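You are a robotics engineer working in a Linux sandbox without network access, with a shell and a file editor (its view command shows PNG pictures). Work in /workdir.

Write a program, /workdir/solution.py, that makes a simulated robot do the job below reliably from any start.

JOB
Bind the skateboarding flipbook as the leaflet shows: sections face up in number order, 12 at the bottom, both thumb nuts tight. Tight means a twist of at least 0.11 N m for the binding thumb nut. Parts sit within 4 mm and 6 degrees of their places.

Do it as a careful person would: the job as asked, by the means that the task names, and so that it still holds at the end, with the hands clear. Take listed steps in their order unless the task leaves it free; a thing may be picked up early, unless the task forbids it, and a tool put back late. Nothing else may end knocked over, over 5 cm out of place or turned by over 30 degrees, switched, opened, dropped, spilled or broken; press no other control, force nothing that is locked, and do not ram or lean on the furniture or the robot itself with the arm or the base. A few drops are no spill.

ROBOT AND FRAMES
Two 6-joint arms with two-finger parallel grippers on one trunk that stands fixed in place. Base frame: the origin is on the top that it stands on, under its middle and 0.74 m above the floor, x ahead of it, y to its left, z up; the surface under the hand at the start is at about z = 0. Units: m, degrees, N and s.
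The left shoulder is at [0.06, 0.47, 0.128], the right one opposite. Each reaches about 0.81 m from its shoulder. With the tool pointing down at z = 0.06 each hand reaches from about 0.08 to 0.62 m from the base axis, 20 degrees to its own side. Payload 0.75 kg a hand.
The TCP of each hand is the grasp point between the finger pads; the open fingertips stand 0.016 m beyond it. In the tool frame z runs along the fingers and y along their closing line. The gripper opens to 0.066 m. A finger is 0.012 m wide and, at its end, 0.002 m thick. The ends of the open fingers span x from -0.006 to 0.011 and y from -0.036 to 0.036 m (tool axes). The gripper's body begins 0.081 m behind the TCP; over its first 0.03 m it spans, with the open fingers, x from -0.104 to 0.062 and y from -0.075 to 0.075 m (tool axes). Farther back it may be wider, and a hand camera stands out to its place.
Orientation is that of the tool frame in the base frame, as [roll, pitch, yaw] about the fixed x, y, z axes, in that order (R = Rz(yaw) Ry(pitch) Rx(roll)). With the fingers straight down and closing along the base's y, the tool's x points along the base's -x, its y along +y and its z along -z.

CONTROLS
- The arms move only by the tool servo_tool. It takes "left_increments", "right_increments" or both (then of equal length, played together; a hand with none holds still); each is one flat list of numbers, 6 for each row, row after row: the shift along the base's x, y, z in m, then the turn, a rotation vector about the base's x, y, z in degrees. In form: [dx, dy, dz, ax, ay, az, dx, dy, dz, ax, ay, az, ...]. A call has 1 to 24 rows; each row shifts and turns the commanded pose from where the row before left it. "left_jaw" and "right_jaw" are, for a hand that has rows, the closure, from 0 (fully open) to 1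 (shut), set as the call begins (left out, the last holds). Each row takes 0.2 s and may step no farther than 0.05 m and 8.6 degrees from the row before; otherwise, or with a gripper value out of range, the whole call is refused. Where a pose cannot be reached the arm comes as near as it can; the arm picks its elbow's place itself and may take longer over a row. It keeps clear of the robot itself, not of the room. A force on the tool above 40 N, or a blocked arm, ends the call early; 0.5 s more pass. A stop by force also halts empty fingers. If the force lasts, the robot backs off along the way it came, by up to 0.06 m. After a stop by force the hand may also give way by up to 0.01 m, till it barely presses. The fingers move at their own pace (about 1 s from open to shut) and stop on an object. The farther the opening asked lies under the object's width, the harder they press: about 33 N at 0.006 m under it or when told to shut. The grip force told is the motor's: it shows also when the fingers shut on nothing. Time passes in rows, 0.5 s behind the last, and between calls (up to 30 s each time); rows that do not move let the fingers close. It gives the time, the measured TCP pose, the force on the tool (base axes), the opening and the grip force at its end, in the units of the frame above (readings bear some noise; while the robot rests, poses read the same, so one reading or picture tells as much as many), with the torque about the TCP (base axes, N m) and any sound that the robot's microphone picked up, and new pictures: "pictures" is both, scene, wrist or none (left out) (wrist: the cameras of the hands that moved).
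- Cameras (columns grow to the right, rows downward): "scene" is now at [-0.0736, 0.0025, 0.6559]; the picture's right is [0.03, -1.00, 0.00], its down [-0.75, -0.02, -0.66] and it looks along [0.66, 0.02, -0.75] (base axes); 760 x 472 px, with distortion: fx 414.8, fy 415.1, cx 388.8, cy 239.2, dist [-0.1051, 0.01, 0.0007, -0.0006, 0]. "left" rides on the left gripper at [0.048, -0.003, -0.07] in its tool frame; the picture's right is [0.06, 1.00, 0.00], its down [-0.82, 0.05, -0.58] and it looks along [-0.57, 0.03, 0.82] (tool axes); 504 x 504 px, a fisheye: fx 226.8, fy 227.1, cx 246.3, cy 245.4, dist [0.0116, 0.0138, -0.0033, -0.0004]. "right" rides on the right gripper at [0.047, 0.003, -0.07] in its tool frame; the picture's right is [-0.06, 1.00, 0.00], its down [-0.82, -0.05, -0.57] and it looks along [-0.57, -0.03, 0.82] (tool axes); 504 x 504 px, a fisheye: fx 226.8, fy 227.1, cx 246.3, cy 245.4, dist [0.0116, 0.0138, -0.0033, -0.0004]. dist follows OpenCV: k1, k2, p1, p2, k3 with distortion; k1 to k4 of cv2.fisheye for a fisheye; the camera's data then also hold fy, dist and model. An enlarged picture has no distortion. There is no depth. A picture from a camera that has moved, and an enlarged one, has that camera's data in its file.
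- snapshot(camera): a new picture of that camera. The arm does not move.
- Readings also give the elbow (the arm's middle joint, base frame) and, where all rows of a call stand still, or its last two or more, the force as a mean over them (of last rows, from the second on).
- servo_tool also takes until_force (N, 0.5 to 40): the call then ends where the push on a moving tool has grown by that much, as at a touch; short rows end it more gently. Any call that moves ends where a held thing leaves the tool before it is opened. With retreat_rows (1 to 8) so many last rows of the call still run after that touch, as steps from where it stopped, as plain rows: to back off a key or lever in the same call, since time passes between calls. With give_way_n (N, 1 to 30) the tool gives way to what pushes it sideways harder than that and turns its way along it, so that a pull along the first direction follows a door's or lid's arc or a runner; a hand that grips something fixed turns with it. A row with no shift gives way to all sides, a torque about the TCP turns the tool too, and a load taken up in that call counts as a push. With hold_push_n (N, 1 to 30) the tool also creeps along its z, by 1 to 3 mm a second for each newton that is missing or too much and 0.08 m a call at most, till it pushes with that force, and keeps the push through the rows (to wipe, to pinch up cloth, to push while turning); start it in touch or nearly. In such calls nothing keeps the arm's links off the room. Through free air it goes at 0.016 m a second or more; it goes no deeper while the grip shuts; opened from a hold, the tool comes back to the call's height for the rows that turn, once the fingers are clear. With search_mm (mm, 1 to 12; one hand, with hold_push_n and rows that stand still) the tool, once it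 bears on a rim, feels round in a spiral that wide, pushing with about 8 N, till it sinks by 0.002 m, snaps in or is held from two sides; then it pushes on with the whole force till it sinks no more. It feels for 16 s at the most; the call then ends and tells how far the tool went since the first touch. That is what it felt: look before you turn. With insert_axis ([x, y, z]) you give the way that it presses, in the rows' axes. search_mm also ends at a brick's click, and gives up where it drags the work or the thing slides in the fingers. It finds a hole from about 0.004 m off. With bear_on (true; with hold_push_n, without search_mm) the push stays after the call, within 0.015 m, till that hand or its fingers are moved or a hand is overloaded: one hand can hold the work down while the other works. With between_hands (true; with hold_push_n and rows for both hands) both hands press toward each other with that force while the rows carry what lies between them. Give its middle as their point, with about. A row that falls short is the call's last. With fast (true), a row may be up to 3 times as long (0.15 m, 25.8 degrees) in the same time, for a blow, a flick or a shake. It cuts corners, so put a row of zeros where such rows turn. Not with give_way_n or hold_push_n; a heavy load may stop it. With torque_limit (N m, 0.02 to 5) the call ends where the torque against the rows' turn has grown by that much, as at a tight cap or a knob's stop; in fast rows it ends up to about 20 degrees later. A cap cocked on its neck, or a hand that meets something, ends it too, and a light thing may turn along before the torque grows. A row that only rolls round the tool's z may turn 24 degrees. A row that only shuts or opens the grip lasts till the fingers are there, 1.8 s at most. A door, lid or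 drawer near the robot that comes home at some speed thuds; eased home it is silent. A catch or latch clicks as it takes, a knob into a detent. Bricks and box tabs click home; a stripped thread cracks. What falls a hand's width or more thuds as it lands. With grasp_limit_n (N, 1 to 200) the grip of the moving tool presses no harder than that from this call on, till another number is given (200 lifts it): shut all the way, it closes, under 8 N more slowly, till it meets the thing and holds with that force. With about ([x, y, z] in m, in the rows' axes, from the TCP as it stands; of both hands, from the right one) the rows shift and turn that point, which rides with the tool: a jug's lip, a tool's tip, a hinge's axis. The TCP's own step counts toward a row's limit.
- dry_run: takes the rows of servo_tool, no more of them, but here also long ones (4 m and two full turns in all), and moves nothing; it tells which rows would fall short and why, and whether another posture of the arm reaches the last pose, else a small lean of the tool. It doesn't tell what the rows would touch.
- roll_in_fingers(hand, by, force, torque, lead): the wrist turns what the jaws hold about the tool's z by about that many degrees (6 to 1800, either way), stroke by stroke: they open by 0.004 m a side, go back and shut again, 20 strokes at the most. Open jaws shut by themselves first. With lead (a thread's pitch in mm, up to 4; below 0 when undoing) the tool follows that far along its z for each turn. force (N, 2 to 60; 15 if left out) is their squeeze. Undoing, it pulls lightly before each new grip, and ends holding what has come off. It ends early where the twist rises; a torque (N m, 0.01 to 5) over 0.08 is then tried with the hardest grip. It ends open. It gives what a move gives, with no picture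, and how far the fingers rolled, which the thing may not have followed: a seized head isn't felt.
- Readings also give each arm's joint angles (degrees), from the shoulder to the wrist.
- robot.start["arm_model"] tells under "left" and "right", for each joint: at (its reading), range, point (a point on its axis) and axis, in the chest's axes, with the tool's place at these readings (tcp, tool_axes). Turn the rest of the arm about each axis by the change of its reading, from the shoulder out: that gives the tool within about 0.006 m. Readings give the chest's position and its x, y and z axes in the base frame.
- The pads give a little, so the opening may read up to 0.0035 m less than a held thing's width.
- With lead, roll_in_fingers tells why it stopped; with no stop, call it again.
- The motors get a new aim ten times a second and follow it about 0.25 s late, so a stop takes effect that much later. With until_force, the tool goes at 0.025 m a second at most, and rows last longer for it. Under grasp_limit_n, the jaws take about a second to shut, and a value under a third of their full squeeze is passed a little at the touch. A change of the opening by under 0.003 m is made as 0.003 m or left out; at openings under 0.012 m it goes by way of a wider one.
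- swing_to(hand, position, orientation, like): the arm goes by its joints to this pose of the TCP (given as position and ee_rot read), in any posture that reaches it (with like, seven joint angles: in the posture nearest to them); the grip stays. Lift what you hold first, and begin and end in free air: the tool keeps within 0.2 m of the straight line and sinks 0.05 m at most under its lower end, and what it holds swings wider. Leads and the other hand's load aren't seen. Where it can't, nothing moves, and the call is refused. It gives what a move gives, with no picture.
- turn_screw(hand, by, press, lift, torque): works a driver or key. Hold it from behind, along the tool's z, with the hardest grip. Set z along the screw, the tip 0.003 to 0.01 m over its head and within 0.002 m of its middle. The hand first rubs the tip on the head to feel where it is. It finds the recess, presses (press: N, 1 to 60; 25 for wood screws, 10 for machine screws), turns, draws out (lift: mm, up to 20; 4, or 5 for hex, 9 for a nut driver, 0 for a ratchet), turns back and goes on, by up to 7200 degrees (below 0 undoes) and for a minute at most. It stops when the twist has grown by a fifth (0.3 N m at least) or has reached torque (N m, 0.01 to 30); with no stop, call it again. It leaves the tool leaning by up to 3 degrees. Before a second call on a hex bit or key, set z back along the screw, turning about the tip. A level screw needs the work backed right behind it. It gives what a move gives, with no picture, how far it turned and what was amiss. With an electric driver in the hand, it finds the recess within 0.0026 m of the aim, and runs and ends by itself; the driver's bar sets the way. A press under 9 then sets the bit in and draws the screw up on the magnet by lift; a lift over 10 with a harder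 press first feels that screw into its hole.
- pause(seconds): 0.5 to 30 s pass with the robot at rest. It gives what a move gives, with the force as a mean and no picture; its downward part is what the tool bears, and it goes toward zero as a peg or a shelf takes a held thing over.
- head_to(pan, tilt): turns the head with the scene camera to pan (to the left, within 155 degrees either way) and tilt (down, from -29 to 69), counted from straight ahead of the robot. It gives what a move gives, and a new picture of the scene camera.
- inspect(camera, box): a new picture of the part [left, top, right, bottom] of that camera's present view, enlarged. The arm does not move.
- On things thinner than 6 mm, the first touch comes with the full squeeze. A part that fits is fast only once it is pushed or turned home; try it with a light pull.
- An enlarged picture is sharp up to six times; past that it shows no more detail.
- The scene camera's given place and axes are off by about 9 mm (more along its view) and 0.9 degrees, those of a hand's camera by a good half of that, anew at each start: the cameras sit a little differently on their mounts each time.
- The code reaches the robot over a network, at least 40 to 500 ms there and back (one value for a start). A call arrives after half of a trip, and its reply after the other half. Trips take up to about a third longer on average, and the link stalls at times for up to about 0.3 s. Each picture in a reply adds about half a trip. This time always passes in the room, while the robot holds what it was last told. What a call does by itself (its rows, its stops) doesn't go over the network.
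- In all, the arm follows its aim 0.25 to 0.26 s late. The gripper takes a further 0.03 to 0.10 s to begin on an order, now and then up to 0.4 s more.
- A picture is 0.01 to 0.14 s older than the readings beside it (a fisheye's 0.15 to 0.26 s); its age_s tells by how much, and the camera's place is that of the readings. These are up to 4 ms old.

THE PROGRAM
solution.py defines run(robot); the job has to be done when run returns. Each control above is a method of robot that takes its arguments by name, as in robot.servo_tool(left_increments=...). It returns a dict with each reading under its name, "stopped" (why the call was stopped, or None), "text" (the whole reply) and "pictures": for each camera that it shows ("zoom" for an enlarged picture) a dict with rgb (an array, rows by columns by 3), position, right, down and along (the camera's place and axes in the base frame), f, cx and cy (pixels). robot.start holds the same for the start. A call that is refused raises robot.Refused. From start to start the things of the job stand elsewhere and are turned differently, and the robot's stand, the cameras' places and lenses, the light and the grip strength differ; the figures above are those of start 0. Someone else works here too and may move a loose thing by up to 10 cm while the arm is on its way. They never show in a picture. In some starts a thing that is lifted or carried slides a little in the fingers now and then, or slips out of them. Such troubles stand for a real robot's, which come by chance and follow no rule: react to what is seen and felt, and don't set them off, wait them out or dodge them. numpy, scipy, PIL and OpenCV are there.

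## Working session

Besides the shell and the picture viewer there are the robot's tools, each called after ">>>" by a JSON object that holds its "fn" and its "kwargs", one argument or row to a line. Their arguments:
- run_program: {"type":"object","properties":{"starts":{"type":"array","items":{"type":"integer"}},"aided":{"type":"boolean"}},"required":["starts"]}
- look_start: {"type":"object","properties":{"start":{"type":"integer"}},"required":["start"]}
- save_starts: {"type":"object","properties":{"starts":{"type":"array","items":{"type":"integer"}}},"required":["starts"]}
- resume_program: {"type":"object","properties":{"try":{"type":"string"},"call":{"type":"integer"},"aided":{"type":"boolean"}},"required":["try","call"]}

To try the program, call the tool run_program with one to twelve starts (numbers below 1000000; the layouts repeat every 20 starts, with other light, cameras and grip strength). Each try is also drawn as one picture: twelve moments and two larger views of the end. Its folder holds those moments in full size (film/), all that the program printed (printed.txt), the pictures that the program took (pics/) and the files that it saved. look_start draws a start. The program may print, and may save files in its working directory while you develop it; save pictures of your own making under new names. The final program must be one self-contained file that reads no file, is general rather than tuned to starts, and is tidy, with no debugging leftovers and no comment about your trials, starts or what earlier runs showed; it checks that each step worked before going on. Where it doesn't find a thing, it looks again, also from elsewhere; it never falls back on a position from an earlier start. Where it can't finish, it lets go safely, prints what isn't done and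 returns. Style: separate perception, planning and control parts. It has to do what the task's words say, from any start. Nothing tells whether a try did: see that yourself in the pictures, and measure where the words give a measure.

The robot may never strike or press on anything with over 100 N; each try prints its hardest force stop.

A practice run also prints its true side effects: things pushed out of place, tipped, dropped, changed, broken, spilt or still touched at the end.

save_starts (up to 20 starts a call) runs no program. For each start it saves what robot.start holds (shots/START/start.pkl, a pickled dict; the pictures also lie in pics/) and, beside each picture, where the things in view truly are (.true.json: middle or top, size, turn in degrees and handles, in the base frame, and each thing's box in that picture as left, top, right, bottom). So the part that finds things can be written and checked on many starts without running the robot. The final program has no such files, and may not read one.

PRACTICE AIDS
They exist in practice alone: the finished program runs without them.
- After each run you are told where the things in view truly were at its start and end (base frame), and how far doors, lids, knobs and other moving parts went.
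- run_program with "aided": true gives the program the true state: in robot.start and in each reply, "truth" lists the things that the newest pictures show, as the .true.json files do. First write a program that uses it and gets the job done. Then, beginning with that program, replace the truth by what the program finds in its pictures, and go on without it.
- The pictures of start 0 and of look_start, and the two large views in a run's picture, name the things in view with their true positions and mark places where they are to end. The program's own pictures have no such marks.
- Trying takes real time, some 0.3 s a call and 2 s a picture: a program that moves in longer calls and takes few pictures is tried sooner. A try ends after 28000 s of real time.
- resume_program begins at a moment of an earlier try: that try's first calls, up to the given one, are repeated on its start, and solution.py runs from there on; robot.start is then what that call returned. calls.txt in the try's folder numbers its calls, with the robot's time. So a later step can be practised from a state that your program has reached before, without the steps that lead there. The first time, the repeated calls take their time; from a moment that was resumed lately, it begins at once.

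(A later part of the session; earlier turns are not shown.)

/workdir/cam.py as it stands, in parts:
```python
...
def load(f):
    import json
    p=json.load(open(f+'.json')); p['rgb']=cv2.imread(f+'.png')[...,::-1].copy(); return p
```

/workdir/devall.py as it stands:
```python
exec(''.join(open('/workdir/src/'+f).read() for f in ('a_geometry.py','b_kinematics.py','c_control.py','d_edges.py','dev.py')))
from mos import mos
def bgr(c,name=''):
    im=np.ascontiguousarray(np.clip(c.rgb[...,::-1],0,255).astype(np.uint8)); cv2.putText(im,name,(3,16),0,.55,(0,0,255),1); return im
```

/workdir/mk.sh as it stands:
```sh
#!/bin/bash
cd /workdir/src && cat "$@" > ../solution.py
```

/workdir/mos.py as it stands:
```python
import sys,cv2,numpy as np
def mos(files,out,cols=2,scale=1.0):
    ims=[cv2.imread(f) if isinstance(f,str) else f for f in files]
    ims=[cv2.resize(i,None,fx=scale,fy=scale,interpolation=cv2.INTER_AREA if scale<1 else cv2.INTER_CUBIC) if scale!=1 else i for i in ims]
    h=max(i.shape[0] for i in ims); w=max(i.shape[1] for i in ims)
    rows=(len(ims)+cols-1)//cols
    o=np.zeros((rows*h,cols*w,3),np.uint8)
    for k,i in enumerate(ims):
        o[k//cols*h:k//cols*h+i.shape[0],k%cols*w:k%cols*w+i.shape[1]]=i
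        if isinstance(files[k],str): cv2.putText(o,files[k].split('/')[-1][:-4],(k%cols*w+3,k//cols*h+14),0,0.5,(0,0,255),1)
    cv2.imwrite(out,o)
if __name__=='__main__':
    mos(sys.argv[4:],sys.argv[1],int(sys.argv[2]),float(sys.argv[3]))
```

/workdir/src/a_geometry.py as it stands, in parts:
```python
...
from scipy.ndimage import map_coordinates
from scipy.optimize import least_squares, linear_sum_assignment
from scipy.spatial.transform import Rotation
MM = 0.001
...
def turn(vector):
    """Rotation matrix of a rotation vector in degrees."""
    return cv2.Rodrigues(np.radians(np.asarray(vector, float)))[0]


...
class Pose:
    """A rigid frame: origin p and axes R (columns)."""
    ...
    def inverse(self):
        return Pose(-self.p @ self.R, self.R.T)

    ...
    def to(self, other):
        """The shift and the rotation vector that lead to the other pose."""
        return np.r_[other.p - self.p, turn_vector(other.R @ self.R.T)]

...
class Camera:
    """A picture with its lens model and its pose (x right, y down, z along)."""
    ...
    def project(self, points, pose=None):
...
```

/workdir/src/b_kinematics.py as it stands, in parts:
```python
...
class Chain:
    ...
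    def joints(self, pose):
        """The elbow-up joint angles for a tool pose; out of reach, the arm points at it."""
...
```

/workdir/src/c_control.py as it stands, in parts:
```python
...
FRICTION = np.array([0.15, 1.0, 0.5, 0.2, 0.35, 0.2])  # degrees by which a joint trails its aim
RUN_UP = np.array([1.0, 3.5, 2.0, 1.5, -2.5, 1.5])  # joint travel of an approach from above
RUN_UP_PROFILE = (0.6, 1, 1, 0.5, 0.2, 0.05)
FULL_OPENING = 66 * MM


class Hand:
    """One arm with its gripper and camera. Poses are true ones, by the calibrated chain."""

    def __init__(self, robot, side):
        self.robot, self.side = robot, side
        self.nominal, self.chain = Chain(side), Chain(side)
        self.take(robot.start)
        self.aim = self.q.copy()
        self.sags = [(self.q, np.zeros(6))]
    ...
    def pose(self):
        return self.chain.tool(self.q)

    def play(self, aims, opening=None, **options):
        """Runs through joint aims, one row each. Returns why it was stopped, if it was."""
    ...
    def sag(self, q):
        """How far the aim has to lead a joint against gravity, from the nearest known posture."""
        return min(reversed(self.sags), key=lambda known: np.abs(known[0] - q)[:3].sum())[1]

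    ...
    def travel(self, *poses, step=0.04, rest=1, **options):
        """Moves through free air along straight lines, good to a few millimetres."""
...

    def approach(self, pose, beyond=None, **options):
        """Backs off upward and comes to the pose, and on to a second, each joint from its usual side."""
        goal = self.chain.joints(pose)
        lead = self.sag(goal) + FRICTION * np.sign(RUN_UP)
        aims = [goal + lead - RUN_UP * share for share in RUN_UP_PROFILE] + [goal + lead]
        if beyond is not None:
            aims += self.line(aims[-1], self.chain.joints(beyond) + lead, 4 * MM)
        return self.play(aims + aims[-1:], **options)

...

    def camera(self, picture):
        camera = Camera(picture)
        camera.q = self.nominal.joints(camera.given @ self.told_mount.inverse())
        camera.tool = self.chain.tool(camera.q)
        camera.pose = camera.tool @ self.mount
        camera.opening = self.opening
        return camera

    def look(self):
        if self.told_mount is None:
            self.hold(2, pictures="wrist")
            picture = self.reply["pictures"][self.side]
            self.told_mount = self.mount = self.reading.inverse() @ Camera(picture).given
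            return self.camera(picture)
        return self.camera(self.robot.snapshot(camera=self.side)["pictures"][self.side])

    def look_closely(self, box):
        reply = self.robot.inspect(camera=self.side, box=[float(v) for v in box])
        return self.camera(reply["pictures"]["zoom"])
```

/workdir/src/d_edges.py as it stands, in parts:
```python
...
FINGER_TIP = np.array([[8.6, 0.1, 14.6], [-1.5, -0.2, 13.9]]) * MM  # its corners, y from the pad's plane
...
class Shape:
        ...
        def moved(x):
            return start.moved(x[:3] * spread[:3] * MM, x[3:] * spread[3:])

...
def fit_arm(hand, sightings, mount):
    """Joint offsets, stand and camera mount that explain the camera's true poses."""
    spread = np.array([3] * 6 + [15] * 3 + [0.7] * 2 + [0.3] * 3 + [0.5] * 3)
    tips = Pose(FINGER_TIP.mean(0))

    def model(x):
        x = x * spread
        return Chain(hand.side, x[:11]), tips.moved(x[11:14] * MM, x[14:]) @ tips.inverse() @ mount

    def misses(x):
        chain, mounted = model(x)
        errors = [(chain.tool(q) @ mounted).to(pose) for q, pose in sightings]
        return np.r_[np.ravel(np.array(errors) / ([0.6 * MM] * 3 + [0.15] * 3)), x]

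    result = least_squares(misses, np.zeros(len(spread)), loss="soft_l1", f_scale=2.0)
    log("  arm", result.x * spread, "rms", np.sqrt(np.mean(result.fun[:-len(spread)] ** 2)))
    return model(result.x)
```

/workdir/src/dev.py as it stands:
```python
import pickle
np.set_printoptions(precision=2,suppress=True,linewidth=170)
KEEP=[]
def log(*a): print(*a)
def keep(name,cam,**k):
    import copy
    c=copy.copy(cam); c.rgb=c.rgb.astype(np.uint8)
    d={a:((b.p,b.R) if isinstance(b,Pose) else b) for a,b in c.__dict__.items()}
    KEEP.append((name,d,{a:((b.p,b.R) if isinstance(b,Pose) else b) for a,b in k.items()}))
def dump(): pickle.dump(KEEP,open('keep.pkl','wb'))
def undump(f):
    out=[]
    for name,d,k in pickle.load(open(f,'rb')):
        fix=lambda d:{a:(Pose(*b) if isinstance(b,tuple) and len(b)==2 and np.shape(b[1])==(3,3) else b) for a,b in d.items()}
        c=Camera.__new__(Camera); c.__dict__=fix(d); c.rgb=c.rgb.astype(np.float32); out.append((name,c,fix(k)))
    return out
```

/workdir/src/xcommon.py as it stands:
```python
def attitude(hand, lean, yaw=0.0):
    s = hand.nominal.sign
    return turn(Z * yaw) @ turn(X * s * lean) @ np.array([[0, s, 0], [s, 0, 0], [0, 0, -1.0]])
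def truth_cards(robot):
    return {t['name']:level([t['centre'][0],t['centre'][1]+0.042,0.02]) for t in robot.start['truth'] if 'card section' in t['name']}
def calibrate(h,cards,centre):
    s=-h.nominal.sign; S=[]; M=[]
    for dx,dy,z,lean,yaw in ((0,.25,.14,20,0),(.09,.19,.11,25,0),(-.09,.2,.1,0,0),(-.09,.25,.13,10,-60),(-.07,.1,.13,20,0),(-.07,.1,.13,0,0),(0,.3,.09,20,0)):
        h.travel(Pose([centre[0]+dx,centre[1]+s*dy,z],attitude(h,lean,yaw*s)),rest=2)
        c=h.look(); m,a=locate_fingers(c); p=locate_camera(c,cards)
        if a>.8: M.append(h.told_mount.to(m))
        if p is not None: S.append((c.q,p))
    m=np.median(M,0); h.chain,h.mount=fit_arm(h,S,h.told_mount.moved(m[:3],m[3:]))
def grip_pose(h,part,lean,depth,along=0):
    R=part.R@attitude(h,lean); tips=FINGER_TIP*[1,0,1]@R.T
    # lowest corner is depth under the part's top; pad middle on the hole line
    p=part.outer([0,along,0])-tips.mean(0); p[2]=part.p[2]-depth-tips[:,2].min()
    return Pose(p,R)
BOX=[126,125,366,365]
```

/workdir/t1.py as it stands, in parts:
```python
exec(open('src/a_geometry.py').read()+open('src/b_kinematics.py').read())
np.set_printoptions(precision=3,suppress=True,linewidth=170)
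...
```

```bash
cd /workdir && python3 - <<'E'
s=open('src/c_control.py').read()
a=s.index("    def approach("); b=s.index("    def camera(")
s=s[:a]+'''    def approach(self, pose):
        """Backs off upward and comes back to just short of the pose, each joint from its usual side."""
        goal = self.chain.joints(pose) - STOP_SHORT
        aim = goal + self.sag(goal) + FRICTION * ONWARD
        stopped = self.play([aim - RUN_UP * share for share in RUN_UP_PROFILE])
        self.sags.append((self.q, self.aim - self.q - FRICTION * ONWARD))
        return stopped

    def miss(self, pose):
        """What is left to go to a tool pose: shift of the finger tips, and turn."""
        return (self.pose @ TIPS).to(pose @ TIPS)

    def onward_step(self, pose):
        """The joint step toward a pose that reverses no joint, and what it leaves to go."""
        jacobian = self.chain.jacobian(self.q)
        jacobian[:3] += np.radians(np.cross(jacobian[3:].T, self.pose.R @ TIPS.p)).T
        miss = self.miss(pose)
        size = nnls(jacobian * ONWARD / CARE[:, None], miss / CARE)[0]
        return size * ONWARD, miss - jacobian @ (size * ONWARD)

    def creep(self, pose, share=1.0, **options):
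        """Goes on toward a near pose without crossing any joint's friction band."""
        step = self.onward_step(pose)[0] * share
        count = int(np.linalg.norm(self.miss(pose)[:3]) / (3 * MM)) + 1
        return self.play([self.aim + step * min(k / count, 1) for k in range(1, count + 2)], **options)

    def settle(self, pose, within=0.5 * MM):
        """Brings the finger tips to rest on a pose, from above and ready to go on down."""
        for _ in range(4):
            if self.approach(pose):
                return False
            for step in range(7):
                miss, left = self.miss(pose), self.onward_step(pose)[1]
                log("  settle", step, miss[:3] / MM, miss[3:], "left", left[:3] / MM, left[3:])
                if near(miss, within):
                    return True
                if not near(left, within * 0.8):
                    break
                if self.creep(pose, 0.85):
                    return False
        return near(self.miss(pose), 2 * within)

'''+s[b:]
s=s.replace('''RUN_UP_PROFILE = (0.6, 1, 1, 0.5, 0.2, 0.05)
''','''RUN_UP_PROFILE = (0.6, 1, 0.5, 0.15, 0, 0)
ONWARD = np.sign(RUN_UP)
STOP_SHORT = np.array([0.35, 0.9, 0.8, 0.4, -1.2, 0.6])
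CARE = np.array([0.15 * MM, 0.15 * MM, 0.6 * MM, 0.6, 0.4, 0.3])  # misses that count alike
TIPS = Pose(np.array([3.5, 0, 14.3]) * MM)
''').replace('''class Hand:''','''def near(miss, within):
    return (np.linalg.norm(miss[:2]) < within and abs(miss[2]) < 2.5 * within
            and np.abs(miss[3:5]).max() < 1.5 and abs(miss[5]) < 0.8)


class Hand:''')
open('src/c_control.py','w').write(s)
s=open('src/a_geometry.py').read().replace("linear_sum_assignment","linear_sum_assignment, nnls"); open('src/a_geometry.py','w').write(s)
s=open('src/d_edges.py').read().replace("    tips = Pose(FINGER_TIP.mean(0))\n","").replace("tips.moved(x[11:14] * MM, x[14:]) @ tips.inverse()","TIPS.moved(x[11:14] * MM, x[14:]) @ TIPS.inverse()"); open('src/d_edges.py','w').write(s)
E
cat > src/x3.py <<'E'
def log(*a): pass
def run(robot):
    H={s:Hand(robot,s) for s in ('left','right')}
    for s,h in H.items(): h.travel(Pose([.28,-.36*h.nominal.sign,.22],attitude(h,10)))
    r=robot.head_to(pan=0,tilt=55); c=Camera(r['pictures']['scene']); T=r['truth']
    keep('wide',c,truth=T)
    for t in T:
        u=c.project(np.array(t['centre'])); half=c.f[0]*.085/np.linalg.norm(c.pose.p-t['centre'])
        half=max(half,63)
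        if 'card' in t['name'] or 'cover' in t['name']:
            keep('zoom',Camera(robot.inspect(camera='scene',box=[float(x) for x in (u[0]-half,u[1]-half*.62,u[0]+half,u[1]+half*.62)])['pictures']['zoom']),t=t)
    fc=[t for t in T if t['name']=='front cover'][0]['centre']; jig=np.array([fc[0]-.185,fc[1],0])
    D=[]
    for s,h in H.items():
        P=Pose(jig+[0,.042,.11],attitude(h,20)); h.travel(P.moved(Z*.03),rest=2)
        keep('jig'+s,h.look()); h.travel(P.moved([0,-.02*h.nominal.sign,0]),rest=2); keep('jigz'+s,h.look_closely([146,100,346,300]))
        for i in range(4):
            t0=h.reply['clock']; ok=h.settle(P); m0=h.miss(P); h.creep(P.moved(-Z*.006)); m=h.miss(P.moved(-Z*.006))
            D.append(np.r_[ok,h.reply['clock']-t0,m0[:3]/MM,m[:3]/MM,m[3:]])
        h.travel(P.moved(Z*.04)); h.travel(Pose([.28,-.36*h.nominal.sign,.22],attitude(h,10)))
    pickle.dump(D,open('d.pkl','wb')); dump()
E
./mk.sh a_geometry.py b_kinematics.py c_control.py d_edges.py dev.py xcommon.py x3.py
```

```text
(no output)
```

>>> {"fn": "run_program", "kwargs": {
  "starts": [21,22,27,34,35,36,37,38],
  "aided": true
}}

```text
start 21: the program ran to its end; ended at 181 s after 118 calls; force stops 0; side effects: none; picture: runs/011_start21/film.png
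truly, at the start (base frame, m): card section one middle [0.385, -0.22, 0.018], turned -90.0 degrees; card section two middle [0.275, 0.12, 0.018], turned -90.0 degrees; card section three middle [0.495, -0.355, 0.018], turned -90.0 degrees; card section four middle [0.385, 0.255, 0.018], turned -90.0 degrees; card section five middle [0.495, 0.255, 0.018], turned -90.0 degrees; card section six middle [0.275, -0.355, 0.018], turned -90.0 degrees; card section seven middle [0.275, 0.255, 0.018], turned -90.0 degrees; card section eight middle [0.495, -0.22, 0.018], turned -90.0 degrees; card section nine middle [0.385, 0.12, 0.018], turned -90.0 degrees; card section ten middle [0.495, 0.12, 0.018], turned -90.0 degrees; card section eleven middle [0.275, -0.22, 0.018], turned -90.0 degrees; card section twelve middle [0.385, -0.355, 0.018], turned -90.0 degrees; front cover middle [0.495, -0.05, 0.018], turned -90.0 degrees; spine bar middle [0.41, 0.005, 0.019], turned -90.0 degrees; binding thumb nut middle [0.387, -0.041, 0.016], turned 140.0 degrees; binding thumb nut middle [0.37, -0.137, 0.016], turned 107.0 degrees
truly, at the end (base frame, m): card section one middle [0.385, -0.22, 0.018], turned -90.0 degrees; card section two middle [0.275, 0.12, 0.018], turned -90.0 degrees; card section three middle [0.495, -0.355, 0.018], turned -90.0 degrees; card section four middle [0.385, 0.255, 0.018], turned -90.0 degrees; card section five middle [0.495, 0.255, 0.018], turned -90.0 degrees; card section six middle [0.275, -0.355, 0.018], turned -90.0 degrees; card section seven middle [0.275, 0.255, 0.018], turned -90.0 degrees; card section eight middle [0.495, -0.22, 0.018], turned -90.0 degrees; card section nine middle [0.385, 0.12, 0.018], turned -90.0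 degrees; card section ten middle [0.495, 0.12, 0.018], turned -90.0 degrees; card section eleven middle [0.275, -0.22, 0.018], turned -90.0 degrees; card section twelve middle [0.385, -0.355, 0.018], turned -90.0 degrees; front cover middle [0.495, -0.05, 0.018], turned -90.0 degrees; spine bar middle [0.41, 0.005, 0.019], turned -90.0 degrees; binding thumb nut middle [0.387, -0.041, 0.016], turned 140.0 degrees; binding thumb nut middle [0.37, -0.137, 0.016], turned 107.0 degrees

start 22: the program ran to its end; ended at 112 s after 82 calls; force stops 0; side effects: none; picture: runs/011_start22/film.png
truly, at the start (base frame, m): card section one middle [0.385, -0.17, 0.018], turned -90.0 degrees; card section two middle [0.275, 0.17, 0.018], turned -90.0 degrees; card section three middle [0.495, -0.305, 0.018], turned -90.0 degrees; card section four middle [0.385, 0.305, 0.018], turned -90.0 degrees; card section five middle [0.495, 0.305, 0.018], turned -90.0 degrees; card section six middle [0.275, -0.305, 0.018], turned -90.0 degrees; card section seven middle [0.275, 0.305, 0.018], turned -90.0 degrees; card section eight middle [0.495, -0.17, 0.018], turned -90.0 degrees; card section nine middle [0.385, 0.17, 0.018], turned -90.0 degrees; card section ten middle [0.495, 0.17, 0.018], turned -90.0 degrees; card section eleven middle [0.275, -0.17, 0.018], turned -90.0 degrees; card section twelve middle [0.385, -0.305, 0.018], turned -90.0 degrees; front cover middle [0.495, 0.0, 0.018], turned -90.0 degrees; spine bar middle [0.41, 0.055, 0.019], turned -90.0 degrees; binding thumb nut middle [0.378, 0.017, 0.016], turned 120.0 degrees; binding thumb nut middle [0.372, -0.022, 0.016], turned 47.0 degrees
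truly, at the end (base frame, m): card section one middle [0.385, -0.17, 0.018], turned -90.0 degrees; card section two middle [0.275, 0.17, 0.018], turned -90.0 degrees; card section three middle [0.495, -0.305, 0.018], turned -90.0 degrees; card section four middle [0.385, 0.305, 0.018], turned -90.0 degrees; card section five middle [0.495, 0.305, 0.018], turned -90.0 degrees; card section six middle [0.275, -0.305, 0.018], turned -90.0 degrees; card section seven middle [0.275, 0.305, 0.018], turned -90.0 degrees; card section eight middle [0.495, -0.17, 0.018], turned -90.0 degrees; card section nine middle [0.385, 0.17, 0.018], turned -90.0 degrees; card section ten middle [0.495, 0.17, 0.018], turned -90.0 degrees; card section eleven middle [0.275, -0.17, 0.018], turned -90.0 degrees; card section twelve middle [0.385, -0.305, 0.018], turned -90.0 degrees; front cover middle [0.495, 0.0, 0.018], turned -90.0 degrees; spine bar middle [0.41, 0.055, 0.019], turned -90.0 degrees; binding thumb nut middle [0.378, 0.017, 0.016], turned 120.0 degrees; binding thumb nut middle [0.372, -0.022, 0.016], turned 47.0 degrees

start 27: the program ran to its end; ended at 117 s after 79 calls; force stops 0; side effects: none; picture: runs/011_start27/film.png
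truly, at the start (base frame, m): card section one middle [0.285, -0.17, 0.018], turned -90.0 degrees; card section two middle [0.175, 0.17, 0.018], turned -90.0 degrees; card section three middle [0.395, -0.305, 0.018], turned -90.0 degrees; card section four middle [0.285, 0.305, 0.018], turned -90.0 degrees; card section five middle [0.395, 0.305, 0.018], turned -90.0 degrees; card section six middle [0.175, -0.305, 0.018], turned -90.0 degrees; card section seven middle [0.175, 0.305, 0.018], turned -90.0 degrees; card section eight middle [0.395, -0.17, 0.018], turned -90.0 degrees; card section nine middle [0.285, 0.17, 0.018], turned -90.0 degrees; card section ten middle [0.395, 0.17, 0.018], turned -90.0 degrees; card section eleven middle [0.175, -0.17, 0.018], turned -90.0 degrees; card section twelve middle [0.285, -0.305, 0.018], turned -90.0 degrees; front cover middle [0.395, 0.0, 0.018], turned -90.0 degrees; spine bar middle [0.31, 0.055, 0.019], turned -90.0 degrees; binding thumb nut middle [0.294, 0.019, 0.016], turned 139.0 degrees; binding thumb nut middle [0.332, -0.047, 0.016], turned 137.0 degrees
truly, at the end (base frame, m): card section one middle [0.285, -0.17, 0.018], turned -90.0 degrees; card section two middle [0.175, 0.17, 0.018], turned -90.0 degrees; card section three middle [0.395, -0.305, 0.018], turned -90.0 degrees; card section four middle [0.285, 0.305, 0.018], turned -90.0 degrees; card section five middle [0.395, 0.305, 0.018], turned -90.0 degrees; card section six middle [0.175, -0.305, 0.018], turned -90.0 degrees; card section seven middle [0.175, 0.305, 0.018], turned -90.0 degrees; card section eight middle [0.395, -0.17, 0.018], turned -90.0 degrees; card section nine middle [0.285, 0.17, 0.018], turned -90.0 degrees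; card section ten middle [0.395, 0.17, 0.018], turned -90.0 degrees; card section eleven middle [0.175, -0.17, 0.018], turned -90.0 degrees; card section twelve middle [0.285, -0.305, 0.018], turned -90.0 degrees; front cover middle [0.395, 0.0, 0.018], turned -90.0 degrees; spine bar middle [0.31, 0.055, 0.019], turned -90.0 degrees; binding thumb nut middle [0.294, 0.019, 0.016], turned 139.0 degrees; binding thumb nut middle [0.332, -0.047, 0.016], turned 137.0 degrees

start 34: the program ran to its end; ended at 125 s after 94 calls; force stops 0; side effects: none; picture: runs/011_start34/film.png
truly, at the start (base frame, m): card section one middle [0.285, -0.17, 0.018], turned -90.0 degrees; card section two middle [0.175, 0.17, 0.018], turned -90.0 degrees; card section three middle [0.395, -0.305, 0.018], turned -90.0 degrees; card section four middle [0.285, 0.305, 0.018], turned -90.0 degrees; card section five middle [0.395, 0.305, 0.018], turned -90.0 degrees; card section six middle [0.175, -0.305, 0.018], turned -90.0 degrees; card section seven middle [0.175, 0.305, 0.018], turned -90.0 degrees; card section eight middle [0.395, -0.17, 0.018], turned -90.0 degrees; card section nine middle [0.285, 0.17, 0.018], turned -90.0 degrees; card section ten middle [0.395, 0.17, 0.018], turned -90.0 degrees; card section eleven middle [0.175, -0.17, 0.018], turned -90.0 degrees; card section twelve middle [0.285, -0.305, 0.018], turned -90.0 degrees; front cover middle [0.395, 0.0, 0.018], turned -90.0 degrees; spine bar middle [0.31, 0.055, 0.019], turned -90.0 degrees; binding thumb nut middle [0.294, 0.011, 0.016], turned 142.0 degrees; binding thumb nut middle [0.286, -0.037, 0.016], turned 50.0 degrees
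truly, at the end (base frame, m): card section one middle [0.285, -0.17, 0.018], turned -90.0 degrees; card section two middle [0.175, 0.17, 0.018], turned -90.0 degrees; card section three middle [0.395, -0.305, 0.018], turned -90.0 degrees; card section four middle [0.285, 0.305, 0.018], turned -90.0 degrees; card section five middle [0.395, 0.305, 0.018], turned -90.0 degrees; card section six middle [0.175, -0.305, 0.018], turned -90.0 degrees; card section seven middle [0.175, 0.305, 0.018], turned -90.0 degrees; card section eight middle [0.395, -0.17, 0.018], turned -90.0 degrees; card section nine middle [0.285, 0.17, 0.018], turned -90.0 degrees; card section ten middle [0.395, 0.17, 0.018], turned -90.0 degrees; card section eleven middle [0.175, -0.17, 0.018], turned -90.0 degrees; card section twelve middle [0.285, -0.305, 0.018], turned -90.0 degrees; front cover middle [0.395, 0.0, 0.018], turned -90.0 degrees; spine bar middle [0.31, 0.055, 0.019], turned -90.0 degrees; binding thumb nut middle [0.294, 0.011, 0.016], turned 142.0 degrees; binding thumb nut middle [0.286, -0.037, 0.016], turned 50.0 degrees

start 35: the program ran to its end; ended at 167 s after 120 calls; force stops 0; side effects: none; picture: runs/011_start35/film.png
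truly, at the start (base frame, m): card section one middle [0.335, -0.27, 0.018], turned -90.0 degrees; card section two middle [0.225, 0.07, 0.018], turned -90.0 degrees; card section three middle [0.445, -0.405, 0.018], turned -90.0 degrees; card section four middle [0.335, 0.205, 0.018], turned -90.0 degrees; card section five middle [0.445, 0.205, 0.018], turned -90.0 degrees; card section six middle [0.225, -0.405, 0.018], turned -90.0 degrees; card section seven middle [0.225, 0.205, 0.018], turned -90.0 degrees; card section eight middle [0.445, -0.27, 0.018], turned -90.0 degrees; card section nine middle [0.335, 0.07, 0.018], turned -90.0 degrees; card section ten middle [0.445, 0.07, 0.018], turned -90.0 degrees; card section eleven middle [0.225, -0.27, 0.018], turned -90.0 degrees; card section twelve middle [0.335, -0.405, 0.018], turned -90.0 degrees; front cover middle [0.445, -0.1, 0.018], turned -90.0 degrees; spine bar middle [0.36, -0.045, 0.019], turned -90.0 degrees; binding thumb nut middle [0.36, -0.105, 0.016], turned -90.0 degrees; binding thumb nut middle [0.348, -0.142, 0.016], turned 47.0 degrees
truly, at the end (base frame, m): card section one middle [0.335, -0.27, 0.018], turned -90.0 degrees; card section two middle [0.225, 0.07, 0.018], turned -90.0 degrees; card section three middle [0.445, -0.405, 0.018], turned -90.0 degrees; card section four middle [0.335, 0.205, 0.018], turned -90.0 degrees; card section five middle [0.445, 0.205, 0.018], turned -90.0 degrees; card section six middle [0.225, -0.405, 0.018], turned -90.0 degrees; card section seven middle [0.225, 0.205, 0.018], turned -90.0 degrees; card section eight middle [0.445, -0.27, 0.018], turned -90.0 degrees; card section nine middle [0.335, 0.07, 0.018], turned -90.0 degrees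; card section ten middle [0.445, 0.07, 0.018], turned -90.0 degrees; card section eleven middle [0.225, -0.27, 0.018], turned -90.0 degrees; card section twelve middle [0.335, -0.405, 0.018], turned -90.0 degrees; front cover middle [0.445, -0.1, 0.018], turned -90.0 degrees; spine bar middle [0.36, -0.045, 0.019], turned -90.0 degrees; binding thumb nut middle [0.36, -0.105, 0.016], turned -90.0 degrees; binding thumb nut middle [0.348, -0.142, 0.016], turned 47.0 degrees

start 36: the program ran to its end; ended at 123 s after 85 calls; force stops 0; side effects: none; picture: runs/011_start36/film.png
truly, at the start (base frame, m): card section one middle [0.335, -0.12, 0.018], turned -90.0 degrees; card section two middle [0.225, 0.22, 0.018], turned -90.0 degrees; card section three middle [0.445, -0.255, 0.018], turned -90.0 degrees; card section four middle [0.335, 0.355, 0.018], turned -90.0 degrees; card section five middle [0.445, 0.355, 0.018], turned -90.0 degrees; card section six middle [0.225, -0.255, 0.018], turned -90.0 degrees; card section seven middle [0.225, 0.355, 0.018], turned -90.0 degrees; card section eight middle [0.445, -0.12, 0.018], turned -90.0 degrees; card section nine middle [0.335, 0.22, 0.018], turned -90.0 degrees; card section ten middle [0.445, 0.22, 0.018], turned -90.0 degrees; card section eleven middle [0.225, -0.12, 0.018], turned -90.0 degrees; card section twelve middle [0.335, -0.255, 0.018], turned -90.0 degrees; front cover middle [0.445, 0.05, 0.018], turned -90.0 degrees; spine bar middle [0.36, 0.105, 0.019], turned -90.0 degrees; binding thumb nut middle [0.3, 0.128, 0.016], turned -118.0 degrees; binding thumb nut middle [0.394, 0.003, 0.016], turned -77.0 degrees
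truly, at the end (base frame, m): card section one middle [0.335, -0.12, 0.018], turned -90.0 degrees; card section two middle [0.225, 0.22, 0.018], turned -90.0 degrees; card section three middle [0.445, -0.255, 0.018], turned -90.0 degrees; card section four middle [0.335, 0.355, 0.018], turned -90.0 degrees; card section five middle [0.445, 0.355, 0.018], turned -90.0 degrees; card section six middle [0.225, -0.255, 0.018], turned -90.0 degrees; card section seven middle [0.225, 0.355, 0.018], turned -90.0 degrees; card section eight middle [0.445, -0.12, 0.018], turned -90.0 degrees; card section nine middle [0.335, 0.22, 0.018], turned -90.0 degrees; card section ten middle [0.445, 0.22, 0.018], turned -90.0 degrees; card section eleven middle [0.225, -0.12, 0.018], turned -90.0 degrees; card section twelve middle [0.335, -0.255, 0.018], turned -90.0 degrees; front cover middle [0.445, 0.05, 0.018], turned -90.0 degrees; spine bar middle [0.36, 0.105, 0.019], turned -90.0 degrees; binding thumb nut middle [0.3, 0.128, 0.016], turned -118.0 degrees; binding thumb nut middle [0.394, 0.003, 0.016], turned -77.0 degrees

start 37: the program ran to its end; ended at 147 s after 105 calls; force stops 0; side effects: none; picture: runs/011_start37/film.png
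truly, at the start (base frame, m): card section one middle [0.385, -0.12, 0.018], turned -90.0 degrees; card section two middle [0.275, 0.22, 0.018], turned -90.0 degrees; card section three middle [0.495, -0.255, 0.018], turned -90.0 degrees; card section four middle [0.385, 0.355, 0.018], turned -90.0 degrees; card section five middle [0.495, 0.355, 0.018], turned -90.0 degrees; card section six middle [0.275, -0.255, 0.018], turned -90.0 degrees; card section seven middle [0.275, 0.355, 0.018], turned -90.0 degrees; card section eight middle [0.495, -0.12, 0.018], turned -90.0 degrees; card section nine middle [0.385, 0.22, 0.018], turned -90.0 degrees; card section ten middle [0.495, 0.22, 0.018], turned -90.0 degrees; card section eleven middle [0.275, -0.12, 0.018], turned -90.0 degrees; card section twelve middle [0.385, -0.255, 0.018], turned -90.0 degrees; front cover middle [0.495, 0.05, 0.018], turned -90.0 degrees; spine bar middle [0.41, 0.105, 0.019], turned -90.0 degrees; binding thumb nut middle [0.431, 0.064, 0.016], turned 132.0 degrees; binding thumb nut middle [0.43, 0.006, 0.016], turned 16.0 degrees
truly, at the end (base frame, m): card section one middle [0.385, -0.12, 0.018], turned -90.0 degrees; card section two middle [0.275, 0.22, 0.018], turned -90.0 degrees; card section three middle [0.495, -0.255, 0.018], turned -90.0 degrees; card section four middle [0.385, 0.355, 0.018], turned -90.0 degrees; card section five middle [0.495, 0.355, 0.018], turned -90.0 degrees; card section six middle [0.275, -0.255, 0.018], turned -90.0 degrees; card section seven middle [0.275, 0.355, 0.018], turned -90.0 degrees; card section eight middle [0.495, -0.12, 0.018], turned -90.0 degrees; card section nine middle [0.385, 0.22, 0.018], turned -90.0 degrees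; card section ten middle [0.495, 0.22, 0.018], turned -90.0 degrees; card section eleven middle [0.275, -0.12, 0.018], turned -90.0 degrees; card section twelve middle [0.385, -0.255, 0.018], turned -90.0 degrees; front cover middle [0.495, 0.05, 0.018], turned -90.0 degrees; spine bar middle [0.41, 0.105, 0.019], turned -90.0 degrees; binding thumb nut middle [0.431, 0.064, 0.016], turned 132.0 degrees; binding thumb nut middle [0.43, 0.006, 0.016], turned 16.0 degrees

start 38: the program ran to its end; ended at 141 s after 108 calls; force stops 0; side effects: none; picture: runs/011_start38/film.png
truly, at the start (base frame, m): card section one middle [0.385, -0.27, 0.018], turned -90.0 degrees; card section two middle [0.275, 0.07, 0.018], turned -90.0 degrees; card section three middle [0.495, -0.405, 0.018], turned -90.0 degrees; card section four middle [0.385, 0.205, 0.018], turned -90.0 degrees; card section five middle [0.495, 0.205, 0.018], turned -90.0 degrees; card section six middle [0.275, -0.405, 0.018], turned -90.0 degrees; card section seven middle [0.275, 0.205, 0.018], turned -90.0 degrees; card section eight middle [0.495, -0.27, 0.018], turned -90.0 degrees; card section nine middle [0.385, 0.07, 0.018], turned -90.0 degrees; card section ten middle [0.495, 0.07, 0.018], turned -90.0 degrees; card section eleven middle [0.275, -0.27, 0.018], turned -90.0 degrees; card section twelve middle [0.385, -0.405, 0.018], turned -90.0 degrees; front cover middle [0.495, -0.1, 0.018], turned -90.0 degrees; spine bar middle [0.41, -0.045, 0.019], turned -90.0 degrees; binding thumb nut middle [0.415, -0.129, 0.016], turned -134.0 degrees; binding thumb nut middle [0.365, -0.18, 0.016], turned -34.0 degrees
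truly, at the end (base frame, m): card section one middle [0.385, -0.27, 0.018], turned -90.0 degrees; card section two middle [0.275, 0.07, 0.018], turned -90.0 degrees; card section three middle [0.495, -0.405, 0.018], turned -90.0 degrees; card section four middle [0.385, 0.205, 0.018], turned -90.0 degrees; card section five middle [0.495, 0.205, 0.018], turned -90.0 degrees; card section six middle [0.275, -0.405, 0.018], turned -90.0 degrees; card section seven middle [0.275, 0.205, 0.018], turned -90.0 degrees; card section eight middle [0.495, -0.27, 0.018], turned -90.0 degrees; card section nine middle [0.385, 0.07, 0.018], turned -90.0 degrees; card section ten middle [0.495, 0.07, 0.018], turned -90.0 degrees; card section eleven middle [0.275, -0.27, 0.018], turned -90.0 degrees; card section twelve middle [0.385, -0.405, 0.018], turned -90.0 degrees; front cover middle [0.495, -0.1, 0.018], turned -90.0 degrees; spine bar middle [0.41, -0.045, 0.019], turned -90.0 degrees; binding thumb nut middle [0.415, -0.129, 0.016], turned -134.0 degrees; binding thumb nut middle [0.365, -0.18, 0.016], turned -34.0 degrees
```

```bash
cd /workdir && python3 - <<'E'
exec(open('devall.py').read())
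import glob
A=[]
for f in sorted(glob.glob('runs/011*/d.pkl')):
    D=np.array(pickle.load(open(f,'rb'))); A.append(D); print(f,D[:,0].mean(),D[:,1].round(0),np.hypot(D[:,5],D[:,6]))
A=np.vstack(A); print(A.mean(0),A.std(0))
ims=[];z=[];j=[]
for f in sorted(glob.glob('runs/011*/keep.pkl')):
    K=undump(f); ims.append(bgr(K[0][1],f[5:17])); z.append(bgr(K[3][1])); j+=[bgr(c,n) for n,c,k in K if n.startswith('jigz')]
mos(ims,'pics/a.png',2,0.95); mos(j,'pics/b.png',4,0.75); mos(z,'pics/c.png',3,0.6)
E
```

```text
runs/011_start21/d.pkl 1.0 [23. 11. 22. 12. 14. 27. 13. 24.] [0.64 0.89 0.19 0.52 0.03 0.55 0.45 0.23]
runs/011_start22/d.pkl 0.75 [ 6.  7. 22.  6.  6.  6. 10. 20.] [0.42 0.19 1.06 1.05 0.16 0.5  1.21 1.81]
runs/011_start27/d.pkl 1.0 [13.  7.  6.  7. 23.  8. 13.  6.] [1.01 0.57 0.89 0.24 0.61 0.33 0.44 0.76]
runs/011_start34/d.pkl 0.875 [10.  6. 10. 18. 10. 14.  5. 22.] [0.49 1.87 0.73 0.32 1.74 0.67 0.06 0.87]
runs/011_start35/d.pkl 0.75 [22. 16.  6. 25. 14. 24. 22.  7.] [1.87 1.18 1.24 1.38 1.5  0.44 0.83 0.65]
runs/011_start36/d.pkl 0.875 [ 5. 10.  7. 22. 17.  6.  7. 17.] [1.47 0.4  0.54 0.44 0.18 0.44 0.3  0.02]
runs/011_start37/d.pkl 0.875 [ 5. 14. 22. 23.  5. 24.  8. 15.] [0.56 0.32 0.31 2.18 0.75 0.67 0.28 0.7 ]
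runs/011_start38/d.pkl 1.0 [16. 18. 12. 22. 10. 23.  6.  6.] [0.88 0.87 0.96 0.84 0.32 0.74 0.49 0.44]
[ 0.89 13.48  0.16 -0.06  0.31  0.27  0.09 -0.33 -0.03 -0.06  0.  ] [0.31 6.86 0.45 0.37 0.82 0.51 0.63 1.17 0.42 0.18 0.36]
```

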